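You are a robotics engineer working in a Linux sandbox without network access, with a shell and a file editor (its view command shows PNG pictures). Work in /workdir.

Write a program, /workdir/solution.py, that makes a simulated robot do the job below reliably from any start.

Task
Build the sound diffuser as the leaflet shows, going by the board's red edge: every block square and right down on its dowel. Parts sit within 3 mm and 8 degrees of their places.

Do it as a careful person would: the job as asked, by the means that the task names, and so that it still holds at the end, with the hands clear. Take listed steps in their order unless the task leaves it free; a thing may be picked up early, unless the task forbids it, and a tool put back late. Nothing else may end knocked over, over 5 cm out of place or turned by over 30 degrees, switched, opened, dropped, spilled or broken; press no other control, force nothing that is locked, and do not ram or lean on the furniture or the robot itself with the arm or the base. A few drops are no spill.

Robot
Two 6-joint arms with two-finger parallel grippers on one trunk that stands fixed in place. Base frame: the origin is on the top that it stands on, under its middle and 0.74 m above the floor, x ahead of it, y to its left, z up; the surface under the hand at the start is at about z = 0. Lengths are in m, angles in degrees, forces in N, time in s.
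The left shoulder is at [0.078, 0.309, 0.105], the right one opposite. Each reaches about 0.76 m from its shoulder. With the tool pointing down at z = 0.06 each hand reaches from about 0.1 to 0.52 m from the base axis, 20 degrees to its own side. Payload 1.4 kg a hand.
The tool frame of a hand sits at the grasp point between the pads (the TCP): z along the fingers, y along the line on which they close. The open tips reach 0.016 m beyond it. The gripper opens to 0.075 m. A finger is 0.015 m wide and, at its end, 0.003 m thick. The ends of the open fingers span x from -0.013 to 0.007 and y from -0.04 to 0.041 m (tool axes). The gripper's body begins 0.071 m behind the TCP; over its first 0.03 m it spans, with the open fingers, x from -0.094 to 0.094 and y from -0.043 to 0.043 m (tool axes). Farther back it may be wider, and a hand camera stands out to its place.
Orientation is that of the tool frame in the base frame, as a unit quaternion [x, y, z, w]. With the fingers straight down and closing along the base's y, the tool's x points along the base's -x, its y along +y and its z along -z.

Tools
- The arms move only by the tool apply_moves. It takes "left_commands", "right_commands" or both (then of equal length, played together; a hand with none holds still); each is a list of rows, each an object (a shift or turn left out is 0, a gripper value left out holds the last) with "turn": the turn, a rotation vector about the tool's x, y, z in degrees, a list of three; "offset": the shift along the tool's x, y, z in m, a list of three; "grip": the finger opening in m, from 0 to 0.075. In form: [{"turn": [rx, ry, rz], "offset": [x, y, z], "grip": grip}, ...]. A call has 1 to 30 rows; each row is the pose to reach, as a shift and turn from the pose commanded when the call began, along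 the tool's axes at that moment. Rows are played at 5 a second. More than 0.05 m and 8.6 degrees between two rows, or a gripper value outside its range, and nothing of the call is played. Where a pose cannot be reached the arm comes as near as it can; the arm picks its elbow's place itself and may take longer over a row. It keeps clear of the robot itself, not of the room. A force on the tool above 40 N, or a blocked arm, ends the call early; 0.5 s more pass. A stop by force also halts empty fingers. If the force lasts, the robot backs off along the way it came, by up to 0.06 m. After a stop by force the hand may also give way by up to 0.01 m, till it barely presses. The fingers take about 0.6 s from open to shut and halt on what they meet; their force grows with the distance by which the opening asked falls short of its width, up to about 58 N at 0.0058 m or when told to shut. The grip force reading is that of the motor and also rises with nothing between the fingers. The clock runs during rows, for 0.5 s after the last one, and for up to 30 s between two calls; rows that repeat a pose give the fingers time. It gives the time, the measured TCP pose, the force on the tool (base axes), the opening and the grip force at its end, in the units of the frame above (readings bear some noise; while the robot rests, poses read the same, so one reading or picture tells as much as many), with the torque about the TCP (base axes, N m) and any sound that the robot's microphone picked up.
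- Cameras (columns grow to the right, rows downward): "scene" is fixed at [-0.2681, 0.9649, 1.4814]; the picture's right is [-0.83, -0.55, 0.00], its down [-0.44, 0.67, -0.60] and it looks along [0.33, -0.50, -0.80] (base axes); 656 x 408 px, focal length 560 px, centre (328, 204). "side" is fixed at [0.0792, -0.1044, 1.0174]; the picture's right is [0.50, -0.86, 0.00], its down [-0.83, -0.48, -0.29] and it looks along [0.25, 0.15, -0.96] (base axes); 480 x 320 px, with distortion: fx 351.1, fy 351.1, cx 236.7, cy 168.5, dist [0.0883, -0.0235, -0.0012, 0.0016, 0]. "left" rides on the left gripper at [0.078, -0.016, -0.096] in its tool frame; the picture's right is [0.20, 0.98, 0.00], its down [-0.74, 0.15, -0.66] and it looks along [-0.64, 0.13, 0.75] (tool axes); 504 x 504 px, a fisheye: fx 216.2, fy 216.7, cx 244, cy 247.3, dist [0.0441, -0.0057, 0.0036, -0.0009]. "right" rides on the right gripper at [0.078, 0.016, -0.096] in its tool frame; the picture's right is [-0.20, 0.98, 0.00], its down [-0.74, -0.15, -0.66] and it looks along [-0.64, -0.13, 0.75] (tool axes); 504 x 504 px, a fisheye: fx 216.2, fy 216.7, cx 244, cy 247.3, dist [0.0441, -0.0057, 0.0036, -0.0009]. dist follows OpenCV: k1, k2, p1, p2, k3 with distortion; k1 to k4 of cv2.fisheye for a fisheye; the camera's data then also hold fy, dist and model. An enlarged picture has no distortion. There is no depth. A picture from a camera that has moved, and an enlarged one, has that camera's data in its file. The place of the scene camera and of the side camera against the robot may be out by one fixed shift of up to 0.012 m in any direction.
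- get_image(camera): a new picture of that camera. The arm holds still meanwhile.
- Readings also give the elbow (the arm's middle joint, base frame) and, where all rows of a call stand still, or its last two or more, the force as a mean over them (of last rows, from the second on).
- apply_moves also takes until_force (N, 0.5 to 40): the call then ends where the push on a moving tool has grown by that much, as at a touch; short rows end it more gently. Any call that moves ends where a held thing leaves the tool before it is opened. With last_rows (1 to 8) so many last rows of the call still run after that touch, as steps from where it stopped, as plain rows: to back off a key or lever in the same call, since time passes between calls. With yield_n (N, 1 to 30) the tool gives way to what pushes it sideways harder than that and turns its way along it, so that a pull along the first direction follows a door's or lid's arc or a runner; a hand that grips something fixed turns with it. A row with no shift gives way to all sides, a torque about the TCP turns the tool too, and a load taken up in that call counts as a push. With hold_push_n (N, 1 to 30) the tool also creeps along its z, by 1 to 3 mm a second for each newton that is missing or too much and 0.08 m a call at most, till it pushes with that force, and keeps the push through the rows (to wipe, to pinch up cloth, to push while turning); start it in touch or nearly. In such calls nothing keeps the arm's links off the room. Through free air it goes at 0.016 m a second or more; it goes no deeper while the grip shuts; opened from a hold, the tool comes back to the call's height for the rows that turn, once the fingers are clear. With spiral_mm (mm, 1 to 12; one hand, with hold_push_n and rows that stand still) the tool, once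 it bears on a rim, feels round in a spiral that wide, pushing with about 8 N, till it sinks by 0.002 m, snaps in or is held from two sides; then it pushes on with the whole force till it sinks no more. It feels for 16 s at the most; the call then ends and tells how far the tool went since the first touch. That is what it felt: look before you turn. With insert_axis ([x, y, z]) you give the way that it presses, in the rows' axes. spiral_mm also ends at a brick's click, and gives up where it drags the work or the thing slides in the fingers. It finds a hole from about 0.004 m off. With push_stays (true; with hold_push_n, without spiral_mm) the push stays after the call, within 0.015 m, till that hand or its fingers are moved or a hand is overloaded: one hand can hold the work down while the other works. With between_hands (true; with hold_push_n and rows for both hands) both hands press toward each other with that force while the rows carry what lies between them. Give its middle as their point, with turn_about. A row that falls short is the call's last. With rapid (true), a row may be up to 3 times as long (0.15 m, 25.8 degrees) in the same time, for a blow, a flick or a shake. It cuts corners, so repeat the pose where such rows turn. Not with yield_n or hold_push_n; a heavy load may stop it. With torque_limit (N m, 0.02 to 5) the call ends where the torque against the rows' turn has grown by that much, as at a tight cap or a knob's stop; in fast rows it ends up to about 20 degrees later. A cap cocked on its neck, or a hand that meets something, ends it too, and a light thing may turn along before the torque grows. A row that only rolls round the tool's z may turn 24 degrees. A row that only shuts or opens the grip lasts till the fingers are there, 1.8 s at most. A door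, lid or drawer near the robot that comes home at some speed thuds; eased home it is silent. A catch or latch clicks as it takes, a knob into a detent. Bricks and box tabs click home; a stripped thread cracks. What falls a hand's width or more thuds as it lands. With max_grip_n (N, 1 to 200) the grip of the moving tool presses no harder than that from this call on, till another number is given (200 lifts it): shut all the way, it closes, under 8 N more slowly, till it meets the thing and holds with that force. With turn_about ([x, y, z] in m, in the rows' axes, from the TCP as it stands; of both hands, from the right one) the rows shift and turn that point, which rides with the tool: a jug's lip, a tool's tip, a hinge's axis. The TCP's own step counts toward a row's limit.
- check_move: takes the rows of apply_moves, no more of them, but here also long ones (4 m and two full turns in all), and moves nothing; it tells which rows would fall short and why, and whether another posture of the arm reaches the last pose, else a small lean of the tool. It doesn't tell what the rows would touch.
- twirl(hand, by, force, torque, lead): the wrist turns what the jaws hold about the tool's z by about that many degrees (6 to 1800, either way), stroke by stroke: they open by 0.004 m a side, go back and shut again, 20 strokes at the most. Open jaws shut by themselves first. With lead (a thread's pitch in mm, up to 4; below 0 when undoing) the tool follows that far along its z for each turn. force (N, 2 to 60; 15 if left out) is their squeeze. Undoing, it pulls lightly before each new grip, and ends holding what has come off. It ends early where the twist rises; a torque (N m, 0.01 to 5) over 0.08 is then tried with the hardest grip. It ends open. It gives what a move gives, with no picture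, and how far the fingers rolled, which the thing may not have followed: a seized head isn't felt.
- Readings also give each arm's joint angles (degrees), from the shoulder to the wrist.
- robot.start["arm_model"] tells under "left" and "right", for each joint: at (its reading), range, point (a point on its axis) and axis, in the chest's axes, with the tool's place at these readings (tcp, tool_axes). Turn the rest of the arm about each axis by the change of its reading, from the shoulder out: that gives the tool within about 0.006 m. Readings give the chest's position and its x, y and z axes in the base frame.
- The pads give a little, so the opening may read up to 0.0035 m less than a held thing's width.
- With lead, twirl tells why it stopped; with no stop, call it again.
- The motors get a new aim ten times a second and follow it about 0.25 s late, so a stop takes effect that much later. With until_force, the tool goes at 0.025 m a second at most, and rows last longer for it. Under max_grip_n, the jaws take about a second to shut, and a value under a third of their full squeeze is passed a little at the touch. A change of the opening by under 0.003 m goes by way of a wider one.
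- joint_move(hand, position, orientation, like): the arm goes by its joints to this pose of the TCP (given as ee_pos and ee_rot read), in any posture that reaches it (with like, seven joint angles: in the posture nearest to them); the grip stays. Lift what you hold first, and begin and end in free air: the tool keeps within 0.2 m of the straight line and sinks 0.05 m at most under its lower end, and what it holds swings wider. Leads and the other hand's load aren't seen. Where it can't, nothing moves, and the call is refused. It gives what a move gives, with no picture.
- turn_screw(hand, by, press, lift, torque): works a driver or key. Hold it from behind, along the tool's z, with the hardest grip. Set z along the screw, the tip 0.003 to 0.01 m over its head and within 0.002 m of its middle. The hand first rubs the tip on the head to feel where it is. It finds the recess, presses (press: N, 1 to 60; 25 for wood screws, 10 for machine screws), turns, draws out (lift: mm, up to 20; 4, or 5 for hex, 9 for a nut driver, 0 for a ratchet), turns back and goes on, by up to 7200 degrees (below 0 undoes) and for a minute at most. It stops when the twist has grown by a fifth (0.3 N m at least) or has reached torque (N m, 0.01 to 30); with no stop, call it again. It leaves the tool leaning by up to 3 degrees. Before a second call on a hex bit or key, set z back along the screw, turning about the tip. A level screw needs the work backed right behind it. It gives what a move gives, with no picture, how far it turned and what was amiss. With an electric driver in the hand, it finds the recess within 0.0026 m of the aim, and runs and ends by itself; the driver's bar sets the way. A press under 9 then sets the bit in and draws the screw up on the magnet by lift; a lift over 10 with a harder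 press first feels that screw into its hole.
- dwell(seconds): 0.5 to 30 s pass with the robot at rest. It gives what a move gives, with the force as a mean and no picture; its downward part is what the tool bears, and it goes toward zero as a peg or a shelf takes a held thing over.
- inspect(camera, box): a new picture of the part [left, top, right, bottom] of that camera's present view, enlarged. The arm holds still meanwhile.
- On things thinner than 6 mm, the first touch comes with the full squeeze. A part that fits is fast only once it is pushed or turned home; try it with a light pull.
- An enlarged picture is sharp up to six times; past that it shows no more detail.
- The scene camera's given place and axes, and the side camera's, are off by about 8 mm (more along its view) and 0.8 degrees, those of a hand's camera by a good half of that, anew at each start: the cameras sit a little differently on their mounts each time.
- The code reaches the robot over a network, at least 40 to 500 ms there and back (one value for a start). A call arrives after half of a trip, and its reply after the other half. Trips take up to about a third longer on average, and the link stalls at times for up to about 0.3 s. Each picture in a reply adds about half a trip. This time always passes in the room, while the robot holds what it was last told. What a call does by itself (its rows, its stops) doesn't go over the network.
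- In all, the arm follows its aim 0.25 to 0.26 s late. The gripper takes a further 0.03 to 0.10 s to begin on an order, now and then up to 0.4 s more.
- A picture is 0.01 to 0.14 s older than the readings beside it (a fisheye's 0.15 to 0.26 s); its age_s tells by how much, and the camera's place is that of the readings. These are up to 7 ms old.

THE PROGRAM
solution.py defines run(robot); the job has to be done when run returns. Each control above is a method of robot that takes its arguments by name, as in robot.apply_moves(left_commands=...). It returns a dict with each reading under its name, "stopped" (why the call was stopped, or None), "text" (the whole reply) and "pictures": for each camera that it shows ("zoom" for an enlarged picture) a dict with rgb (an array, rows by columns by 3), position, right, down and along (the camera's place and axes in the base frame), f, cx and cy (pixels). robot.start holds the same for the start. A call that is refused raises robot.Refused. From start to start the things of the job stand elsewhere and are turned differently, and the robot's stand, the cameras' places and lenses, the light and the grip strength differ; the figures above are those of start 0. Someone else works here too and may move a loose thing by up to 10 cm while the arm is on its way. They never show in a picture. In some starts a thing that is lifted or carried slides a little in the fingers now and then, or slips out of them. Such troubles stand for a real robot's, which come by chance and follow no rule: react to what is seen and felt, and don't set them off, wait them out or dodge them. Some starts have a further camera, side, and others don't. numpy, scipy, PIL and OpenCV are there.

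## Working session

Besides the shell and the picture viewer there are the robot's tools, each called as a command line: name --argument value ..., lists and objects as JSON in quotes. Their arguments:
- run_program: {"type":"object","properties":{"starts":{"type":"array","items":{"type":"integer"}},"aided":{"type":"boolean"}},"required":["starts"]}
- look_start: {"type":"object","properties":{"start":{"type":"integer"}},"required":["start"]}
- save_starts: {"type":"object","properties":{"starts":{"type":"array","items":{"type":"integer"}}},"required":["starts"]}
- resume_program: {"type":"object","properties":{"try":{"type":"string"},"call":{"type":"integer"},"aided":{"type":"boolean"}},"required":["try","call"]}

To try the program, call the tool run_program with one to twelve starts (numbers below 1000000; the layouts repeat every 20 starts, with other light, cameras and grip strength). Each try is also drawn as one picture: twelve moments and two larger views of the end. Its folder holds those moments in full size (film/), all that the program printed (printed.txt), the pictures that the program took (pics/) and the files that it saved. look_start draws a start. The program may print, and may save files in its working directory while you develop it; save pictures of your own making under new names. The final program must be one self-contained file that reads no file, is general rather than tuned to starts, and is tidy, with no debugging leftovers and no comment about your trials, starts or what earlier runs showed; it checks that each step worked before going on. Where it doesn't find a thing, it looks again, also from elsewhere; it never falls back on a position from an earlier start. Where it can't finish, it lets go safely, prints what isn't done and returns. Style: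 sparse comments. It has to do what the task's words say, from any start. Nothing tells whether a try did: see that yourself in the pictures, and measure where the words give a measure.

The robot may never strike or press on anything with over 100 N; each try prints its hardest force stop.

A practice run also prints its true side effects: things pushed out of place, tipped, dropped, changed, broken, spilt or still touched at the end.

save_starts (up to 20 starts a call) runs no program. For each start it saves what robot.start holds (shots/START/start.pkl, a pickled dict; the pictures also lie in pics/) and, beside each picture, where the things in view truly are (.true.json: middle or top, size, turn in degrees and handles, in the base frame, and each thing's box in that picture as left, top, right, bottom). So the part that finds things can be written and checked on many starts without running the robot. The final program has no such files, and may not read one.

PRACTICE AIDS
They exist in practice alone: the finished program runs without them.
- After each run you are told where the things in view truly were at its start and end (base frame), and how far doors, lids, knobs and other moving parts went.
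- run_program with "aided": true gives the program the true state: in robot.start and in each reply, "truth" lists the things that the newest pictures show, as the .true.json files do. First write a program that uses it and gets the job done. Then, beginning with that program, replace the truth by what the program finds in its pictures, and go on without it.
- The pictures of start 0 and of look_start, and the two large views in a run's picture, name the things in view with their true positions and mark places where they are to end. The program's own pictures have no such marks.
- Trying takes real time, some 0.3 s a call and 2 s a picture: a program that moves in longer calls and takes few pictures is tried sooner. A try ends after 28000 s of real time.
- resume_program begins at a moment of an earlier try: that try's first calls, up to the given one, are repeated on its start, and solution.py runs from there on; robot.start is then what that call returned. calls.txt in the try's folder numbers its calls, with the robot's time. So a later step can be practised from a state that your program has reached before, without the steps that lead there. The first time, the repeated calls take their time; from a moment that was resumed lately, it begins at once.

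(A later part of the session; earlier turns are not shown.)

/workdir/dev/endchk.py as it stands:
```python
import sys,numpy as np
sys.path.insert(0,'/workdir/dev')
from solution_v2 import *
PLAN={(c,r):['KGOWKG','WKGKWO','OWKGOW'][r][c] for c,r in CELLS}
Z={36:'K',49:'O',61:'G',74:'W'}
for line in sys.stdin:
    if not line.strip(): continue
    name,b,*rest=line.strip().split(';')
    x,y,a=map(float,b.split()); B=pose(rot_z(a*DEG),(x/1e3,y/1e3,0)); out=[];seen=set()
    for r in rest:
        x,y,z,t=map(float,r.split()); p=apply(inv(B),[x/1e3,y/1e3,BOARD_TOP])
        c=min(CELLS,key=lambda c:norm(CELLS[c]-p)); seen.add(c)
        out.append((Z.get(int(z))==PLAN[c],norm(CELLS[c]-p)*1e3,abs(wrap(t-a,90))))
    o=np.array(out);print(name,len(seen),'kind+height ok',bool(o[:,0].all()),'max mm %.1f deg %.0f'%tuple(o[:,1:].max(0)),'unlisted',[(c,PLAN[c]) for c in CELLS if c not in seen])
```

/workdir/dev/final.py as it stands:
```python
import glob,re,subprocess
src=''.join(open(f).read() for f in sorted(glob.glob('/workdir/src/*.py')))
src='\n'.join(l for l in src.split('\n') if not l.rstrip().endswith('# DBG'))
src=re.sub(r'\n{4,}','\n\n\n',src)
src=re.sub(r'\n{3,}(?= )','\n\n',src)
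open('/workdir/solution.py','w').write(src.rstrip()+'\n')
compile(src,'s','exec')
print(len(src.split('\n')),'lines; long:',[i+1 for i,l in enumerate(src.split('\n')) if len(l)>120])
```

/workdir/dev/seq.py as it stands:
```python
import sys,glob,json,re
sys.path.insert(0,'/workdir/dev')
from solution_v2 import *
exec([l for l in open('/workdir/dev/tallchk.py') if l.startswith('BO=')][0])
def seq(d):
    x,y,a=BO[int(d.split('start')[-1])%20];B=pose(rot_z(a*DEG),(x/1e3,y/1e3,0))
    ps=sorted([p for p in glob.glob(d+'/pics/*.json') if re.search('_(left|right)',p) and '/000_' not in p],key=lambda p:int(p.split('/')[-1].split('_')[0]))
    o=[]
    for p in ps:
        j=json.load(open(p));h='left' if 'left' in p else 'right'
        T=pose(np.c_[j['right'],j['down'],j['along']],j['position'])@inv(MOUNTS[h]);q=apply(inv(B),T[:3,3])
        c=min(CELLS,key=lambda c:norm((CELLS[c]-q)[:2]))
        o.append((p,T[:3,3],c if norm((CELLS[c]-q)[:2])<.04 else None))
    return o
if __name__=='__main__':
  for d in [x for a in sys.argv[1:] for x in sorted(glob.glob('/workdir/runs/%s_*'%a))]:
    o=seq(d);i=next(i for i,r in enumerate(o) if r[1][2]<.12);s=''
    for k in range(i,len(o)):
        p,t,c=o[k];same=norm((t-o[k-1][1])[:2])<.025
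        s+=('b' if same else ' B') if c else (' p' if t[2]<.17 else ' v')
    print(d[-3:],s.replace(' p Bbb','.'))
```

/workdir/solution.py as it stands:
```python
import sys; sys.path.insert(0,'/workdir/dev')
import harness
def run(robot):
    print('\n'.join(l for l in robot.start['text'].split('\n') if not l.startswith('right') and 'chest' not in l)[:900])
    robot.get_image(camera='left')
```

resume_program --try "026_start315" --call 343 --aided true

```text
start 315: the program ran to its end; ended at 620 s after 1 calls; force stops 0; side effects: df block1 is still touched; picture: runs/030_start315/film.png
truly, at the start (base frame, m): diffuser board middle [0.274, 0.094, 0.018], turned 96.0 degrees; short diffuser block middle [0.193, 0.48, 0.019], turned 36.0 degrees; short diffuser block middle [0.185, -0.127, 0.019], turned -92.0 degrees; short diffuser block middle [0.184, 0.395, 0.019], turned -94.0 degrees; short diffuser block middle [0.186, -0.203, 0.019], turned -93.0 degrees; short diffuser block middle [0.188, 0.322, 0.019], turned -87.0 degrees; medium diffuser block middle [0.184, -0.275, 0.032], turned -91.0 degrees; medium diffuser block middle [0.262, 0.478, 0.032], turned 76.0 degrees; medium diffuser block middle [0.262, -0.128, 0.032], turned -94.0 degrees; medium diffuser block middle [0.26, 0.394, 0.032], turned -92.0 degrees; long diffuser block middle [0.26, -0.204, 0.044], turned -95.0 degrees; long diffuser block middle [0.257, 0.321, 0.044], turned -90.0 degrees; long diffuser block middle [0.257, -0.275, 0.044], turned -92.0 degrees; long diffuser block middle [0.331, 0.467, 0.044], turned -93.0 degrees; tall diffuser block middle [0.333, -0.131, 0.057], turned -88.0 degrees; tall diffuser block middle [0.331, 0.396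, 0.057], turned -88.0 degrees
truly, at the end (base frame, m): diffuser board middle [0.274, 0.094, 0.018], turned 96.0 degrees; short diffuser block middle [0.302, 0.159, 0.036], turned 6.0 degrees; short diffuser block middle [0.275, 0.032, 0.036], turned -84.0 degrees; short diffuser block middle [0.32, -0.004, 0.036], turned 97.0 degrees; short diffuser block middle [0.23, 0.069, 0.036], turned 6.0 degrees; short diffuser block middle [0.266, 0.114, 0.036], turned 97.0 degrees; medium diffuser block middle [0.239, -0.013, 0.049], turned -83.0 degrees; medium diffuser block middle [0.312, 0.078, 0.049], turned -84.0 degrees; medium diffuser block middle [0.221, 0.151, 0.049], turned 6.0 degrees; medium diffuser block middle [0.257, 0.196, 0.049], turned -84.0 degrees; long diffuser block middle [0.316, 0.037, 0.061], turned 6.0 degrees; long diffuser block middle [0.298, 0.2, 0.061], turned -83.0 degrees; long diffuser block middle [0.226, 0.11, 0.061], turned -84.0 degrees; long diffuser block middle [0.271, 0.073, 0.061], turned -174.0 degrees; tall diffuser block middle [0.262, -0.193, 0.062], turned -156.0 degrees; tall diffuser block middle [0.331, 0.396, 0.057], turned -88.0 degrees
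t: 619.5
left_ee_pos: [0.2412, -0.1514, 0.0534]
left_ee_rot: [0.465, 0.77, -0.263, 0.349]
left_force: [0.3, -0.1, 0.7]
left_torque: [0.06, 0.02, 0.0]
left_gripper_width: 0.0377
left_finger_force: 55.3
left_joint angles: [67.5, 18.2, 0.0, 113.9, -3.9, 89.5, 5.5]
left_elbow: [0.099, 0.205, 0.3559]
left joints allow a turn about the tool's z of: [120.0, -110.0]
```

```bash
cd /workdir && python3 dev/final.py && cp solution.py dev/solution_v3.py && diff dev/solution_v2.py solution.py
```

```text
1940 lines; long: []
1406c1406
<     def sight_load(self, view):
---
>     def sight_load(self, view, slide_cost=3):
1419c1419
<                     - 3 * norm(slide[:3]) - 0.12 * np.tanh(norm(slide[3:]) / (6 * DEG)))
---
>                     - slide_cost * norm(slide[:3]) - 0.12 * np.tanh(norm(slide[3:]) / (6 * DEG)))
1741c1741
<     def sight(self, arm):
---
>     def sight(self, arm, **options):
1748c1748
<         return self.sight_load(view)
---
>         return self.sight_load(view, **options)
1764c1764,1765
<             self.sight(arm)
---
>             # The neighbours hide its foot here, so it takes better evidence to believe in a slide.
>             self.sight(arm, slide_cost=15)
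```

run_program --starts '[4400,4401,4402,4403,4404,4405,4406,4407,4408,4409]'

```text
start 4400: the program ran to its end; ended at 628 s after 372 calls; force stops 0; side effects: none; picture: runs/031_start4400/film.png
truly, at the start (base frame, m): diffuser board middle [0.317, 0.164, 0.018], turned -93.0 degrees; short diffuser block middle [0.299, 0.539, 0.019], turned 174.0 degrees; short diffuser block middle [0.292, -0.077, 0.019], turned -92.0 degrees; short diffuser block middle [0.284, 0.445, 0.019], turned -94.0 degrees; short diffuser block middle [0.294, -0.153, 0.019], turned -93.0 degrees; short diffuser block middle [0.288, 0.372, 0.019], turned -87.0 degrees; medium diffuser block middle [0.292, -0.226, 0.032], turned -91.0 degrees; medium diffuser block middle [0.357, 0.517, 0.032], turned -90.0 degrees; medium diffuser block middle [0.358, -0.084, 0.032], turned -166.0 degrees; medium diffuser block middle [0.36, 0.444, 0.032], turned -92.0 degrees; long diffuser block middle [0.368, -0.154, 0.044], turned -95.0 degrees; long diffuser block middle [0.357, 0.371, 0.044], turned -90.0 degrees; long diffuser block middle [0.378, -0.248, 0.044], turned 80.0 degrees; long diffuser block middle [0.431, 0.517, 0.044], turned -93.0 degrees; tall diffuser block middle [0.44, -0.081, 0.057], turned -88.0 degrees; tall diffuser block middle [0.431, 0.446, 0.057], turned -88.0 degrees
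truly, at the end (base frame, m): diffuser board middle [0.317, 0.164, 0.018], turned -93.0 degrees; short diffuser block middle [0.322, 0.144, 0.036], turned 177.0 degrees; short diffuser block middle [0.287, 0.268, 0.036], turned -93.0 degrees; short diffuser block middle [0.365, 0.182, 0.036], turned -92.0 degrees; short diffuser block middle [0.279, 0.104, 0.036], turned -3.0 degrees; short diffuser block middle [0.325, 0.225, 0.036], turned -93.0 degrees; medium diffuser block middle [0.318, 0.062, 0.049], turned -3.0 degrees; medium diffuser block middle [0.361, 0.101, 0.049], turned -93.0 degrees; medium diffuser block middle [0.369, 0.265, 0.049], turned -92.0 degrees; medium diffuser block middle [0.283, 0.186, 0.049], turned -92.0 degrees; long diffuser block middle [0.363, 0.142, 0.061], turned -3.0 degrees; long diffuser block middle [0.324, 0.185, 0.061], turned -93.0 degrees; long diffuser block middle [0.277, 0.064, 0.061], turned 87.0 degrees; long diffuser block middle [0.285, 0.228, 0.061], turned -93.0 degrees; tall diffuser block middle [0.32, 0.102, 0.074], turned -3.0 degrees; tall diffuser block middle [0.367, 0.224, 0.074], turned -92.0 degrees

start 4401: the program ran to its end; ended at 631 s after 380 calls; force stops 0; side effects: none; picture: runs/031_start4401/film.png
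truly, at the start (base frame, m): diffuser board middle [0.291, 0.2, 0.018], turned -80.0 degrees; short diffuser block middle [0.237, 0.567, 0.019], turned -90.0 degrees; short diffuser block middle [0.219, -0.029, 0.019], turned -92.0 degrees; short diffuser block middle [0.234, 0.495, 0.019], turned -94.0 degrees; short diffuser block middle [0.221, -0.105, 0.019], turned -93.0 degrees; short diffuser block middle [0.238, 0.422, 0.019], turned -87.0 degrees; medium diffuser block middle [0.219, -0.178, 0.032], turned -91.0 degrees; medium diffuser block middle [0.307, 0.567, 0.032], turned -90.0 degrees; medium diffuser block middle [0.296, -0.031, 0.032], turned -94.0 degrees; medium diffuser block middle [0.31, 0.494, 0.032], turned -92.0 degrees; long diffuser block middle [0.295, -0.106, 0.044], turned -95.0 degrees; long diffuser block middle [0.307, 0.421, 0.044], turned -90.0 degrees; long diffuser block middle [0.291, -0.177, 0.044], turned -92.0 degrees; long diffuser block middle [0.381, 0.567, 0.044], turned -93.0 degrees; tall diffuser block middle [0.367, -0.033, 0.057], turned -88.0 degrees; tall diffuser block middle [0.381, 0.496, 0.057], turned -88.0 degrees
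truly, at the end (base frame, m): diffuser board middle [0.291, 0.2, 0.018], turned -80.0 degrees; short diffuser block middle [0.238, 0.295, 0.036], turned 99.0 degrees; short diffuser block middle [0.286, 0.262, 0.036], turned 10.0 degrees; short diffuser block middle [0.3, 0.181, 0.036], turned -169.0 degrees; short diffuser block middle [0.267, 0.133, 0.036], turned 10.0 degrees; short diffuser block middle [0.333, 0.229, 0.036], turned -80.0 degrees; medium diffuser block middle [0.315, 0.1, 0.049], turned 10.0 degrees; medium diffuser block middle [0.348, 0.148, 0.049], turned -170.0 degrees; medium diffuser block middle [0.319, 0.31, 0.049], turned -80.0 degrees; medium diffuser block middle [0.253, 0.214, 0.049], turned -80.0 degrees; long diffuser block middle [0.293, 0.221, 0.061], turned -80.0 degrees; long diffuser block middle [0.341, 0.188, 0.061], turned -80.0 degrees; long diffuser block middle [0.275, 0.093, 0.061], turned -80.0 degrees; long diffuser block middle [0.246, 0.255, 0.061], turned -79.0 degrees; tall diffuser block middle [0.26, 0.174, 0.074], turned -80.0 degrees; tall diffuser block middle [0.308, 0.141, 0.074], turned -80.0 degrees

start 4402: the program ran to its end; ended at 627 s after 382 calls; force stops 0; side effects: none; picture: runs/031_start4402/film.png
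truly, at the start (base frame, m): diffuser board middle [0.265, 0.16, 0.018], turned -83.0 degrees; short diffuser block middle [0.237, 0.567, 0.019], turned -90.0 degrees; short diffuser block middle [0.235, -0.075, 0.019], turned -90.0 degrees; short diffuser block middle [0.234, 0.495, 0.019], turned -94.0 degrees; short diffuser block middle [0.239, -0.151, 0.019], turned -91.0 degrees; short diffuser block middle [0.238, 0.422, 0.019], turned -87.0 degrees; medium diffuser block middle [0.239, -0.224, 0.032], turned -89.0 degrees; medium diffuser block middle [0.307, 0.567, 0.032], turned -90.0 degrees; medium diffuser block middle [0.311, -0.074, 0.032], turned -93.0 degrees; medium diffuser block middle [0.31, 0.494, 0.032], turned -92.0 degrees; long diffuser block middle [0.313, -0.149, 0.044], turned -93.0 degrees; long diffuser block middle [0.307, 0.421, 0.044], turned -90.0 degrees; long diffuser block middle [0.311, -0.221, 0.044], turned -90.0 degrees; long diffuser block middle [0.381, 0.567, 0.044], turned -93.0 degrees; tall diffuser block middle [0.383, -0.075, 0.057], turned -87.0 degrees; tall diffuser block middle [0.381, 0.496, 0.057], turned -88.0 degrees
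truly, at the end (base frame, m): diffuser board middle [0.265, 0.16, 0.018], turned -83.0 degrees; short diffuser block middle [0.218, 0.258, 0.036], turned 97.0 degrees; short diffuser block middle [0.263, 0.222, 0.036], turned 7.0 degrees; short diffuser block middle [0.273, 0.14, 0.036], turned -173.0 degrees; short diffuser block middle [0.237, 0.095, 0.036], turned 7.0 degrees; short diffuser block middle [0.309, 0.186, 0.036], turned -83.0 degrees; medium diffuser block middle [0.283, 0.059, 0.049], turned 7.0 degrees; medium diffuser block middle [0.228, 0.176, 0.049], turned 7.0 degrees; medium diffuser block middle [0.3, 0.267, 0.049], turned -83.0 degrees; long diffuser block middle [0.314, 0.145, 0.061], turned 7.0 degrees; long diffuser block middle [0.269, 0.181, 0.061], turned -83.0 degrees; long diffuser block middle [0.242, 0.054, 0.061], turned -84.0 degrees; long diffuser block middle [0.223, 0.217, 0.061], turned -83.0 degrees; tall diffuser block middle [0.259, 0.263, 0.074], turned -83.0 degrees; tall diffuser block middle [0.278, 0.099, 0.074], turned -173.0 degrees; tall diffuser block middle [0.233, 0.136, 0.074], turned 6.0 degrees

start 4403: the program ran to its end; ended at 674 s after 375 calls; force stops 0; side effects: none; picture: runs/031_start4403/film.png
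truly, at the start (base frame, m): diffuser board middle [0.359, 0.133, 0.018], turned 82.0 degrees; short diffuser block middle [0.287, 0.517, 0.019], turned -90.0 degrees; short diffuser block middle [0.283, -0.119, 0.019], turned -88.0 degrees; short diffuser block middle [0.284, 0.445, 0.019], turned -94.0 degrees; short diffuser block middle [0.289, -0.194, 0.019], turned -89.0 degrees; short diffuser block middle [0.288, 0.372, 0.019], turned -87.0 degrees; medium diffuser block middle [0.291, -0.267, 0.032], turned -87.0 degrees; medium diffuser block middle [0.357, 0.517, 0.032], turned -90.0 degrees; medium diffuser block middle [0.36, -0.115, 0.032], turned -91.0 degrees; medium diffuser block middle [0.36, 0.444, 0.032], turned -92.0 degrees; long diffuser block middle [0.354, -0.181, 0.044], turned 148.0 degrees; long diffuser block middle [0.357, 0.371, 0.044], turned -90.0 degrees; long diffuser block middle [0.364, -0.262, 0.044], turned -89.0 degrees; long diffuser block middle [0.431, 0.517, 0.044], turned -93.0 degrees; tall diffuser block middle [0.431, -0.114, 0.057], turned -85.0 degrees; tall diffuser block middle [0.431, 0.446, 0.057], turned -88.0 degrees
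truly, at the end (base frame, m): diffuser board middle [0.359, 0.133, 0.018], turned 82.0 degrees; short diffuser block middle [0.38, 0.027, 0.036], turned -98.0 degrees; short diffuser block middle [0.345, 0.073, 0.036], turned -8.0 degrees; short diffuser block middle [0.356, 0.154, 0.036], turned -98.0 degrees; short diffuser block middle [0.31, 0.119, 0.036], turned -8.0 degrees; short diffuser block middle [0.402, 0.189, 0.036], turned -98.0 degrees; medium diffuser block middle [0.299, 0.038, 0.049], turned -8.0 degrees; medium diffuser block middle [0.321, 0.2, 0.049], turned -97.0 degrees; medium diffuser block middle [0.391, 0.108, 0.049], turned -8.0 degrees; medium diffuser block middle [0.368, 0.236, 0.049], turned -97.0 degrees; long diffuser block middle [0.386, 0.067, 0.061], turned 172.0 degrees; long diffuser block middle [0.408, 0.23, 0.061], turned -98.0 degrees; long diffuser block middle [0.316, 0.16, 0.061], turned -8.0 degrees; long diffuser block middle [0.351, 0.114, 0.061], turned -98.0 degrees; tall diffuser block middle [0.397, 0.149, 0.074], turned 82.0 degrees; tall diffuser block middle [0.362, 0.195, 0.074], turned -98.0 degrees

start 4404: the program ran to its end; ended at 698 s after 379 calls; force stops 0; side effects: none; picture: runs/031_start4404/film.png
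truly, at the start (base frame, m): diffuser board middle [0.236, 0.143, 0.018], turned -87.0 degrees; short diffuser block middle [0.191, 0.53, 0.019], turned -10.0 degrees; short diffuser block middle [0.184, -0.071, 0.019], turned -91.0 degrees; short diffuser block middle [0.184, 0.445, 0.019], turned -94.0 degrees; short diffuser block middle [0.187, -0.147, 0.019], turned -92.0 degrees; short diffuser block middle [0.188, 0.372, 0.019], turned -87.0 degrees; medium diffuser block middle [0.186, -0.219, 0.032], turned -90.0 degrees; medium diffuser block middle [0.257, 0.517, 0.032], turned -90.0 degrees; medium diffuser block middle [0.261, -0.071, 0.032], turned -93.0 degrees; medium diffuser block middle [0.26, 0.444, 0.032], turned -92.0 degrees; long diffuser block middle [0.26, -0.147, 0.044], turned -94.0 degrees; long diffuser block middle [0.257, 0.371, 0.044], turned -90.0 degrees; long diffuser block middle [0.257, -0.209, 0.044], turned 38.0 degrees; long diffuser block middle [0.331, 0.517, 0.044], turned -93.0 degrees; tall diffuser block middle [0.332, -0.073, 0.057], turned -88.0 degrees; tall diffuser block middle [0.331, 0.446, 0.057], turned -88.0 degrees
truly, at the end (base frame, m): diffuser board middle [0.236, 0.143, 0.018], turned -87.0 degrees; short diffuser block middle [0.243, 0.123, 0.036], turned -177.0 degrees; short diffuser block middle [0.239, 0.205, 0.036], turned 2.0 degrees; short diffuser block middle [0.282, 0.165, 0.036], turned -178.0 degrees; short diffuser block middle [0.204, 0.08, 0.036], turned 2.0 degrees; short diffuser block middle [0.196, 0.244, 0.036], turned 92.0 degrees; medium diffuser block middle [0.2, 0.162, 0.049], turned 2.0 degrees; medium diffuser block middle [0.286, 0.084, 0.049], turned -177.0 degrees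; medium diffuser block middle [0.246, 0.041, 0.049], turned 3.0 degrees; medium diffuser block middle [0.279, 0.248, 0.049], turned -87.0 degrees; long diffuser block middle [0.284, 0.125, 0.061], turned 3.0 degrees; long diffuser block middle [0.241, 0.164, 0.061], turned -87.0 degrees; long diffuser block middle [0.206, 0.039, 0.061], turned 91.0 degrees; long diffuser block middle [0.199, 0.203, 0.061], turned -88.0 degrees; tall diffuser block middle [0.281, 0.206, 0.074], turned 3.0 degrees; tall diffuser block middle [0.238, 0.246, 0.074], turned -88.0 degrees

start 4405: the program ran to its end; ended at 658 s after 389 calls; force stops 0; side effects: none; picture: runs/031_start4405/film.png
truly, at the start (base frame, m): diffuser board middle [0.333, 0.176, 0.018], turned -74.0 degrees; short diffuser block middle [0.285, 0.567, 0.019], turned -90.0 degrees; short diffuser block middle [0.288, -0.053, 0.019], turned -1.0 degrees; short diffuser block middle [0.282, 0.495, 0.019], turned -93.0 degrees; short diffuser block middle [0.288, -0.14, 0.019], turned -89.0 degrees; short diffuser block middle [0.286, 0.422, 0.019], turned -87.0 degrees; medium diffuser block middle [0.291, -0.212, 0.032], turned -87.0 degrees; medium diffuser block middle [0.355, 0.568, 0.032], turned -89.0 degrees; medium diffuser block middle [0.358, -0.06, 0.032], turned -90.0 degrees; medium diffuser block middle [0.359, 0.495, 0.032], turned -92.0 degrees; long diffuser block middle [0.362, -0.135, 0.044], turned -91.0 degrees; long diffuser block middle [0.356, 0.422, 0.044], turned -90.0 degrees; long diffuser block middle [0.363, -0.206, 0.044], turned -88.0 degrees; long diffuser block middle [0.429, 0.567, 0.044], turned -93.0 degrees; tall diffuser block middle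 [0.429, -0.057, 0.057], turned -84.0 degrees; tall diffuser block middle [0.429, 0.497, 0.057], turned -87.0 degrees
truly, at the end (base frame, m): diffuser board middle [0.333, 0.176, 0.018], turned -74.0 degrees; short diffuser block middle [0.344, 0.158, 0.036], turned -165.0 degrees; short diffuser block middle [0.271, 0.265, 0.036], turned 106.0 degrees; short diffuser block middle [0.372, 0.209, 0.036], turned -74.0 degrees; short diffuser block middle [0.316, 0.107, 0.036], turned -75.0 degrees; short diffuser block middle [0.322, 0.237, 0.036], turned -75.0 degrees; medium diffuser block middle [0.367, 0.079, 0.049], turned -74.0 degrees; medium diffuser block middle [0.395, 0.13, 0.049], turned -74.0 degrees; medium diffuser block middle [0.35, 0.287, 0.049], turned -75.0 degrees; medium diffuser block middle [0.293, 0.186, 0.049], turned -74.0 degrees; long diffuser block middle [0.333, 0.197, 0.061], turned 16.0 degrees; long diffuser block middle [0.383, 0.169, 0.061], turned -164.0 degrees; long diffuser block middle [0.327, 0.068, 0.061], turned -75.0 degrees; long diffuser block middle [0.282, 0.226, 0.061], turned -74.0 degrees; tall diffuser block middle [0.355, 0.119, 0.074], turned -74.0 degrees; tall diffuser block middle [0.305, 0.147, 0.074], turned -164.0 degrees

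start 4406: the program ran to its end; ended at 693 s after 364 calls; force stops 0; side effects: none; picture: runs/031_start4406/film.png
truly, at the start (base frame, m): diffuser board middle [0.308, 0.157, 0.018], turned -100.0 degrees; short diffuser block middle [0.287, 0.517, 0.019], turned -90.0 degrees; short diffuser block middle [0.284, -0.071, 0.019], turned -91.0 degrees; short diffuser block middle [0.284, 0.445, 0.019], turned -94.0 degrees; short diffuser block middle [0.287, -0.147, 0.019], turned -92.0 degrees; short diffuser block middle [0.288, 0.372, 0.019], turned -87.0 degrees; medium diffuser block middle [0.284, -0.232, 0.032], turned -123.0 degrees; medium diffuser block middle [0.357, 0.517, 0.032], turned -90.0 degrees; medium diffuser block middle [0.361, -0.071, 0.032], turned -93.0 degrees; medium diffuser block middle [0.36, 0.444, 0.032], turned -92.0 degrees; long diffuser block middle [0.36, -0.147, 0.044], turned -94.0 degrees; long diffuser block middle [0.357, 0.371, 0.044], turned -90.0 degrees; long diffuser block middle [0.358, -0.218, 0.044], turned -91.0 degrees; long diffuser block middle [0.431, 0.517, 0.044], turned -93.0 degrees; tall diffuser block middle [0.432, -0.073, 0.057], turned -88.0 degrees; tall diffuser block middle [0.431, 0.446, 0.057], turned -88.0 degrees
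truly, at the end (base frame, m): diffuser board middle [0.308, 0.157, 0.018], turned -100.0 degrees; short diffuser block middle [0.311, 0.136, 0.036], turned 170.0 degrees; short diffuser block middle [0.291, 0.264, 0.036], turned -9.0 degrees; short diffuser block middle [0.358, 0.169, 0.036], turned -100.0 degrees; short diffuser block middle [0.263, 0.103, 0.036], turned -10.0 degrees; short diffuser block middle [0.325, 0.217, 0.036], turned -100.0 degrees; medium diffuser block middle [0.297, 0.055, 0.049], turned -100.0 degrees; medium diffuser block middle [0.344, 0.089, 0.049], turned -99.0 degrees; medium diffuser block middle [0.372, 0.25, 0.049], turned -100.0 degrees; medium diffuser block middle [0.278, 0.183, 0.049], turned -99.0 degrees; long diffuser block middle [0.257, 0.062, 0.061], turned -10.0 degrees; long diffuser block middle [0.318, 0.177, 0.061], turned -99.0 degrees; long diffuser block middle [0.351, 0.129, 0.061], turned -10.0 degrees; long diffuser block middle [0.284, 0.224, 0.061], turned -100.0 degrees; tall diffuser block middle [0.332, 0.258, 0.074], turned -10.0 degrees; tall diffuser block middle [0.304, 0.096, 0.074], turned -100.0 degrees

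start 4407: the program ran to its end; ended at 633 s after 397 calls; force stops 0; side effects: none; picture: runs/031_start4407/film.png
truly, at the start (base frame, m): diffuser board middle [0.283, 0.202, 0.018], turned -96.0 degrees; short diffuser block middle [0.237, 0.567, 0.019], turned -90.0 degrees; short diffuser block middle [0.245, -0.046, 0.019], turned -91.0 degrees; short diffuser block middle [0.234, 0.495, 0.019], turned -94.0 degrees; short diffuser block middle [0.247, -0.122, 0.019], turned -93.0 degrees; short diffuser block middle [0.238, 0.422, 0.019], turned -87.0 degrees; medium diffuser block middle [0.259, -0.201, 0.032], turned 110.0 degrees; medium diffuser block middle [0.305, 0.585, 0.032], turned 176.0 degrees; medium diffuser block middle [0.321, -0.047, 0.032], turned -94.0 degrees; medium diffuser block middle [0.31, 0.494, 0.032], turned -92.0 degrees; long diffuser block middle [0.321, -0.122, 0.044], turned -94.0 degrees; long diffuser block middle [0.327, 0.413, 0.044], turned -172.0 degrees; long diffuser block middle [0.323, -0.208, 0.044], turned -130.0 degrees; long diffuser block middle [0.381, 0.567, 0.044], turned -93.0 degrees; tall diffuser block middle [0.393, -0.049, 0.057], turned -88.0 degrees; tall diffuser block middle [0.381, 0.496, 0.057], turned -88.0 degrees
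truly, at the end (base frame, m): diffuser board middle [0.283, 0.202, 0.018], turned -96.0 degrees; short diffuser block middle [0.259, 0.308, 0.036], turned 174.0 degrees; short diffuser block middle [0.296, 0.263, 0.036], turned -6.0 degrees; short diffuser block middle [0.286, 0.181, 0.036], turned 174.0 degrees; short diffuser block middle [0.241, 0.145, 0.036], turned -6.0 degrees; short diffuser block middle [0.332, 0.218, 0.036], turned -96.0 degrees; medium diffuser block middle [0.278, 0.1, 0.049], turned 174.0 degrees; medium diffuser block middle [0.323, 0.136, 0.049], turned 84.0 degrees; medium diffuser block middle [0.341, 0.299, 0.049], turned -97.0 degrees; medium diffuser block middle [0.25, 0.227, 0.049], turned -96.0 degrees; long diffuser block middle [0.291, 0.222, 0.061], turned -96.0 degrees; long diffuser block middle [0.237, 0.104, 0.061], turned 174.0 degrees; long diffuser block middle [0.327, 0.177, 0.061], turned -97.0 degrees; long diffuser block middle [0.255, 0.267, 0.061], turned -97.0 degrees; tall diffuser block middle [0.336, 0.258, 0.074], turned -6.0 degrees; tall diffuser block middle [0.282, 0.141, 0.074], turned -96.0 degrees

start 4408: the program ran to its end; ended at 813 s after 396 calls; force stops 0; side effects: none; picture: runs/031_start4408/film.png
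truly, at the start (base frame, m): diffuser board middle [0.27, 0.303, 0.018], turned -88.0 degrees; short diffuser block middle [0.237, 0.667, 0.019], turned -90.0 degrees; short diffuser block middle [0.235, 0.082, 0.019], turned -96.0 degrees; short diffuser block middle [0.234, 0.595, 0.019], turned -94.0 degrees; short diffuser block middle [0.232, 0.006, 0.019], turned -97.0 degrees; short diffuser block middle [0.238, 0.522, 0.019], turned -87.0 degrees; medium diffuser block middle [0.225, -0.066, 0.032], turned -95.0 degrees; medium diffuser block middle [0.321, 0.677, 0.032], turned -88.0 degrees; medium diffuser block middle [0.311, 0.076, 0.032], turned -98.0 degrees; medium diffuser block middle [0.31, 0.594, 0.032], turned -92.0 degrees; long diffuser block middle [0.305, 0.0, 0.044], turned -98.0 degrees; long diffuser block middle [0.307, 0.521, 0.044], turned -90.0 degrees; long diffuser block middle [0.297, -0.07, 0.044], turned -96.0 degrees; long diffuser block middle [0.381, 0.667, 0.044], turned -93.0 degrees; tall diffuser block middle [0.382, 0.068, 0.057], turned -92.0 degrees; tall diffuser block middle [0.381, 0.596, 0.057], turned -88.0 degrees
truly, at the end (base frame, m): diffuser board middle [0.27, 0.303, 0.018], turned -88.0 degrees; short diffuser block middle [0.231, 0.404, 0.036], turned -178.0 degrees; short diffuser block middle [0.277, 0.283, 0.036], turned 3.0 degrees; short diffuser block middle [0.238, 0.24, 0.036], turned -178.0 degrees; short diffuser block middle [0.316, 0.326, 0.036], turned -87.0 degrees; short diffuser block middle [0.274, 0.365, 0.036], turned -87.0 degrees; medium diffuser block middle [0.319, 0.243, 0.049], turned 3.0 degrees; medium diffuser block middle [0.234, 0.322, 0.049], turned 2.0 degrees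; medium diffuser block middle [0.313, 0.407, 0.049], turned -88.0 degrees; medium diffuser block middle [0.28, 0.201, 0.049], turned -87.0 degrees; long diffuser block middle [0.275, 0.324, 0.061], turned -88.0 degrees; long diffuser block middle [0.318, 0.285, 0.061], turned -87.0 degrees; long diffuser block middle [0.239, 0.2, 0.061], turned -88.0 degrees; long diffuser block middle [0.232, 0.363, 0.061], turned -87.0 degrees; tall diffuser block middle [0.321, 0.203, 0.074], turned -87.0 degrees; tall diffuser block middle [0.278, 0.242, 0.074], turned -87.0 degrees

start 4409: the program ran to its end; ended at 607 s after 372 calls; force stops 0; side effects: none; picture: runs/031_start4409/film.png
truly, at the start (base frame, m): diffuser board middle [0.27, 0.056, 0.018], turned -76.0 degrees; short diffuser block middle [0.237, 0.467, 0.019], turned -90.0 degrees; short diffuser block middle [0.23, -0.166, 0.019], turned -91.0 degrees; short diffuser block middle [0.234, 0.395, 0.019], turned -94.0 degrees; short diffuser block middle [0.232, -0.242, 0.019], turned -92.0 degrees; short diffuser block middle [0.238, 0.322, 0.019], turned -87.0 degrees; medium diffuser block middle [0.23, -0.314, 0.032], turned -90.0 degrees; medium diffuser block middle [0.307, 0.467, 0.032], turned -90.0 degrees; medium diffuser block middle [0.306, -0.167, 0.032], turned -94.0 degrees; medium diffuser block middle [0.31, 0.394, 0.032], turned -92.0 degrees; long diffuser block middle [0.306, -0.242, 0.044], turned -94.0 degrees; long diffuser block middle [0.307, 0.321, 0.044], turned -90.0 degrees; long diffuser block middle [0.303, -0.313, 0.044], turned -92.0 degrees; long diffuser block middle [0.381, 0.467, 0.044], turned -93.0 degrees; tall diffuser block middle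 [0.377, -0.169, 0.057], turned -88.0 degrees; tall diffuser block middle [0.381, 0.396, 0.057], turned -88.0 degrees
truly, at the end (base frame, m): diffuser board middle [0.27, 0.056, 0.018], turned -76.0 degrees; short diffuser block middle [0.261, 0.117, 0.036], turned -166.0 degrees; short diffuser block middle [0.251, -0.011, 0.036], turned -76.0 degrees; short diffuser block middle [0.281, 0.038, 0.036], turned -166.0 degrees; short diffuser block middle [0.211, 0.147, 0.036], turned 14.0 degrees; short diffuser block middle [0.311, 0.088, 0.036], turned -166.0 degrees; medium diffuser block middle [0.301, -0.042, 0.049], turned 14.0 degrees; medium diffuser block middle [0.29, 0.168, 0.049], turned -75.0 degrees; medium diffuser block middle [0.33, 0.008, 0.049], turned -76.0 degrees; medium diffuser block middle [0.231, 0.067, 0.049], turned -166.0 degrees; long diffuser block middle [0.221, 0.108, 0.061], turned 14.0 degrees; long diffuser block middle [0.32, 0.048, 0.061], turned -166.0 degrees; long diffuser block middle [0.261, -0.051, 0.061], turned -76.0 degrees; long diffuser block middle [0.271, 0.078, 0.061], turned -165.0 degrees; tall diffuser block middle [0.241, 0.028, 0.074], turned -76.0 degrees; tall diffuser block middle [0.251, 0.157, 0.074], turned -166.0 degrees
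```

```bash
cd /workdir && python3 dev/endchk.py <<'E' | cut -c1-110
4400;317 164 -93;322 144 36 177;287 268 36 -93;365 182 36 -92;279 104 36 -3;325 225 36 -93;318 62 49 -3;361 101 49 -93;369 265 49 -92;283 186 49 -92;363 142 61 -3;324 185 61 -93;277 64 61 87;285 228 61 -93;320 102 74 -3;367 224 74 -92
4401;291 200 -80;238 295 36 99;286 262 36 10;300 181 36 -169;267 133 36 10;333 229 36 -80;315 100 49 10;348 148 49 -170;319 310 49 -80;253 214 49 -80;293 221 61 -80;341 188 61 -80;275 93 61 -80;246 255 61 -79;260 174 74 -80;308 141 74 -80
4402;265 160 -83;218 258 36 97;263 222 36 7;273 140 36 -173;237 95 36 7;309 186 36 -83;283 59 49 7;228 176 49 7;300 267 49 -83;314 145 61 7;269 181 61 -83;242 54 61 -84;223 217 61 -83;259 263 74 -83;278 99 74 -173;233 136 74 6
4403;359 133 82;380 27 36 -98;345 73 36 -8;356 154 36 -98;310 119 36 -8;402 189 36 -98;299 38 49 -8;321 200 49 -97;391 108 49 -8;368 236 49 -97;386 67 61 172;408 230 61 -98;316 160 61 -8;351 114 61 -98;397 149 74 82;362 195 74 -98
4404;236 143 -87;243 123 36 -177;239 205 36 2;282 165 36 -178;204 80 36 2;196 244 36 92;200 162 49 2;286 84 49 -177;246 41 49 3;279 248 49 -87;284 125 61 3;241 164 61 -87;206 39 61 91;199 203 61 -88;281 206 74 3;238 246 74 -88
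4405;333 176 -74;344 158 36 -165;271 265 36 106;372 209 36 -74;316 107 36 -75;322 237 36 -75;367 79 49 -74;395 130 49 -74;350 287 49 -75;293 186 49 -74;333 197 61 16;383 169 61 -164;327 68 61 -75;282 226 61 -74;355 119 74 -74;305 147 74 -164
4406;308 157 -100;311 136 36 170;291 264 36 -9;358 169 36 -100;263 103 36 -10;325 217 36 -100;297 55 49 -100;344 89 49 -99;372 250 49 -100;278 183 49 -99;257 62 61 -10;318 177 61 -99;351 129 61 -10;284 224 61 -100;332 258 74 -10;304 96 74 -100
4407;283 202 -96;259 308 36 174;296 263 36 -6;286 181 36 174;241 145 36 -6;332 218 36 -96;278 100 49 174;323 136 49 84;341 299 49 -97;250 227 49 -96;291 222 61 -96;237 104 61 174;327 177 61 -97;255 267 61 -97;336 258 74 -6;282 141 74 -96
4408;270 303 -88;231 404 36 -178;277 283 36 3;238 240 36 -178;316 326 36 -87;274 365 36 -87;319 243 49 3;234 322 49 2;313 407 49 -88;280 201 49 -87;275 324 61 -88;318 285 61 -87;239 200 61 -88;232 363 61 -87;321 203 74 -87;278 242 74 -87
4409;270 56 -76;261 117 36 -166;251 -11 36 -76;281 38 36 -166;211 147 36 14;311 88 36 -166;301 -42 49 14;290 168 49 -75;330 8 49 -76;231 67 49 -166;221 108 61 14;320 48 61 -166;261 -51 61 -76;271 78 61 -165;241 28 74 -76;251 157 74 -166
E
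cat runs/031_*/printed.txt | wc -c; python3 dev/tallchk.py 031; python3 dev/seq.py 031
```

```text
4400 15 kind+height ok True max mm 1.4 deg 1 unlisted [((0, 1), 'W'), ((3, 0), 'W'), ((5, 2), 'W')]
4401 15 kind+height ok True max mm 1.1 deg 1 unlisted [((0, 1), 'W'), ((1, 2), 'W'), ((5, 2), 'W')]
4402 15 kind+height ok True max mm 1.0 deg 1 unlisted [((1, 2), 'W'), ((4, 2), 'O'), ((5, 2), 'W')]
4403 15 kind+height ok True max mm 1.1 deg 1 unlisted [((0, 1), 'W'), ((1, 2), 'W'), ((5, 2), 'W')]
4404 15 kind+height ok True max mm 1.6 deg 2 unlisted [((3, 0), 'W'), ((4, 1), 'W'), ((5, 2), 'W')]
4405 15 kind+height ok True max mm 1.1 deg 1 unlisted [((0, 1), 'W'), ((1, 2), 'W'), ((5, 2), 'W')]
4406 15 kind+height ok True max mm 1.1 deg 1 unlisted [((1, 2), 'W'), ((3, 0), 'W'), ((5, 2), 'W')]
4407 15 kind+height ok True max mm 1.1 deg 1 unlisted [((0, 1), 'W'), ((3, 0), 'W'), ((5, 2), 'W')]
4408 15 kind+height ok True max mm 1.1 deg 1 unlisted [((0, 1), 'W'), ((1, 2), 'W'), ((3, 0), 'W')]
4409 15 kind+height ok True max mm 1.5 deg 1 unlisted [((1, 2), 'W'), ((4, 1), 'W'), ((5, 2), 'W')]
0
400 view [0.94 0.97] tall: max 0.7 mm 0.6 deg, least support 0.89
401 view [0.91 0.95] tall: max 0.7 mm 0.8 deg, least support 0.58
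402 view [0.91 0.92] tall: max 0.8 mm 1.3 deg, least support 0.81
403 view [0.91 0.92] tall: max 0.8 mm 0.7 deg, least support 0.95
404 view [0.88 0.91] tall: max 1.1 mm 1.5 deg, least support 0.88
405 view [0.95 0.94] tall: max 1.1 mm 0.8 deg, least support 0.92
406 view [0.94 0.98] tall: max 0.8 mm 1.0 deg, least support 0.81
407 view [0.94 0.95] tall: max 1.2 mm 1.0 deg, least support 0.81
408 view [0.96 0.94] tall: max 1.1 mm 0.7 deg, least support 0.86
409 view [0.96 0.94] tall: max 1.1 mm 0.8 deg, least support 0.84
400 ...........bb....... B B
401 .................bb. B B
402 ...............bb.bb.. B B
403 . p v v v................ p p. B B
404 .... p p.............. B B
405 ................ p p. p p.bb B B
406 .................. B B
407 .. p v v v.............bb..bb. B B
408 .....bb....... p p......bb B B
409 .... p p.............. B B
```

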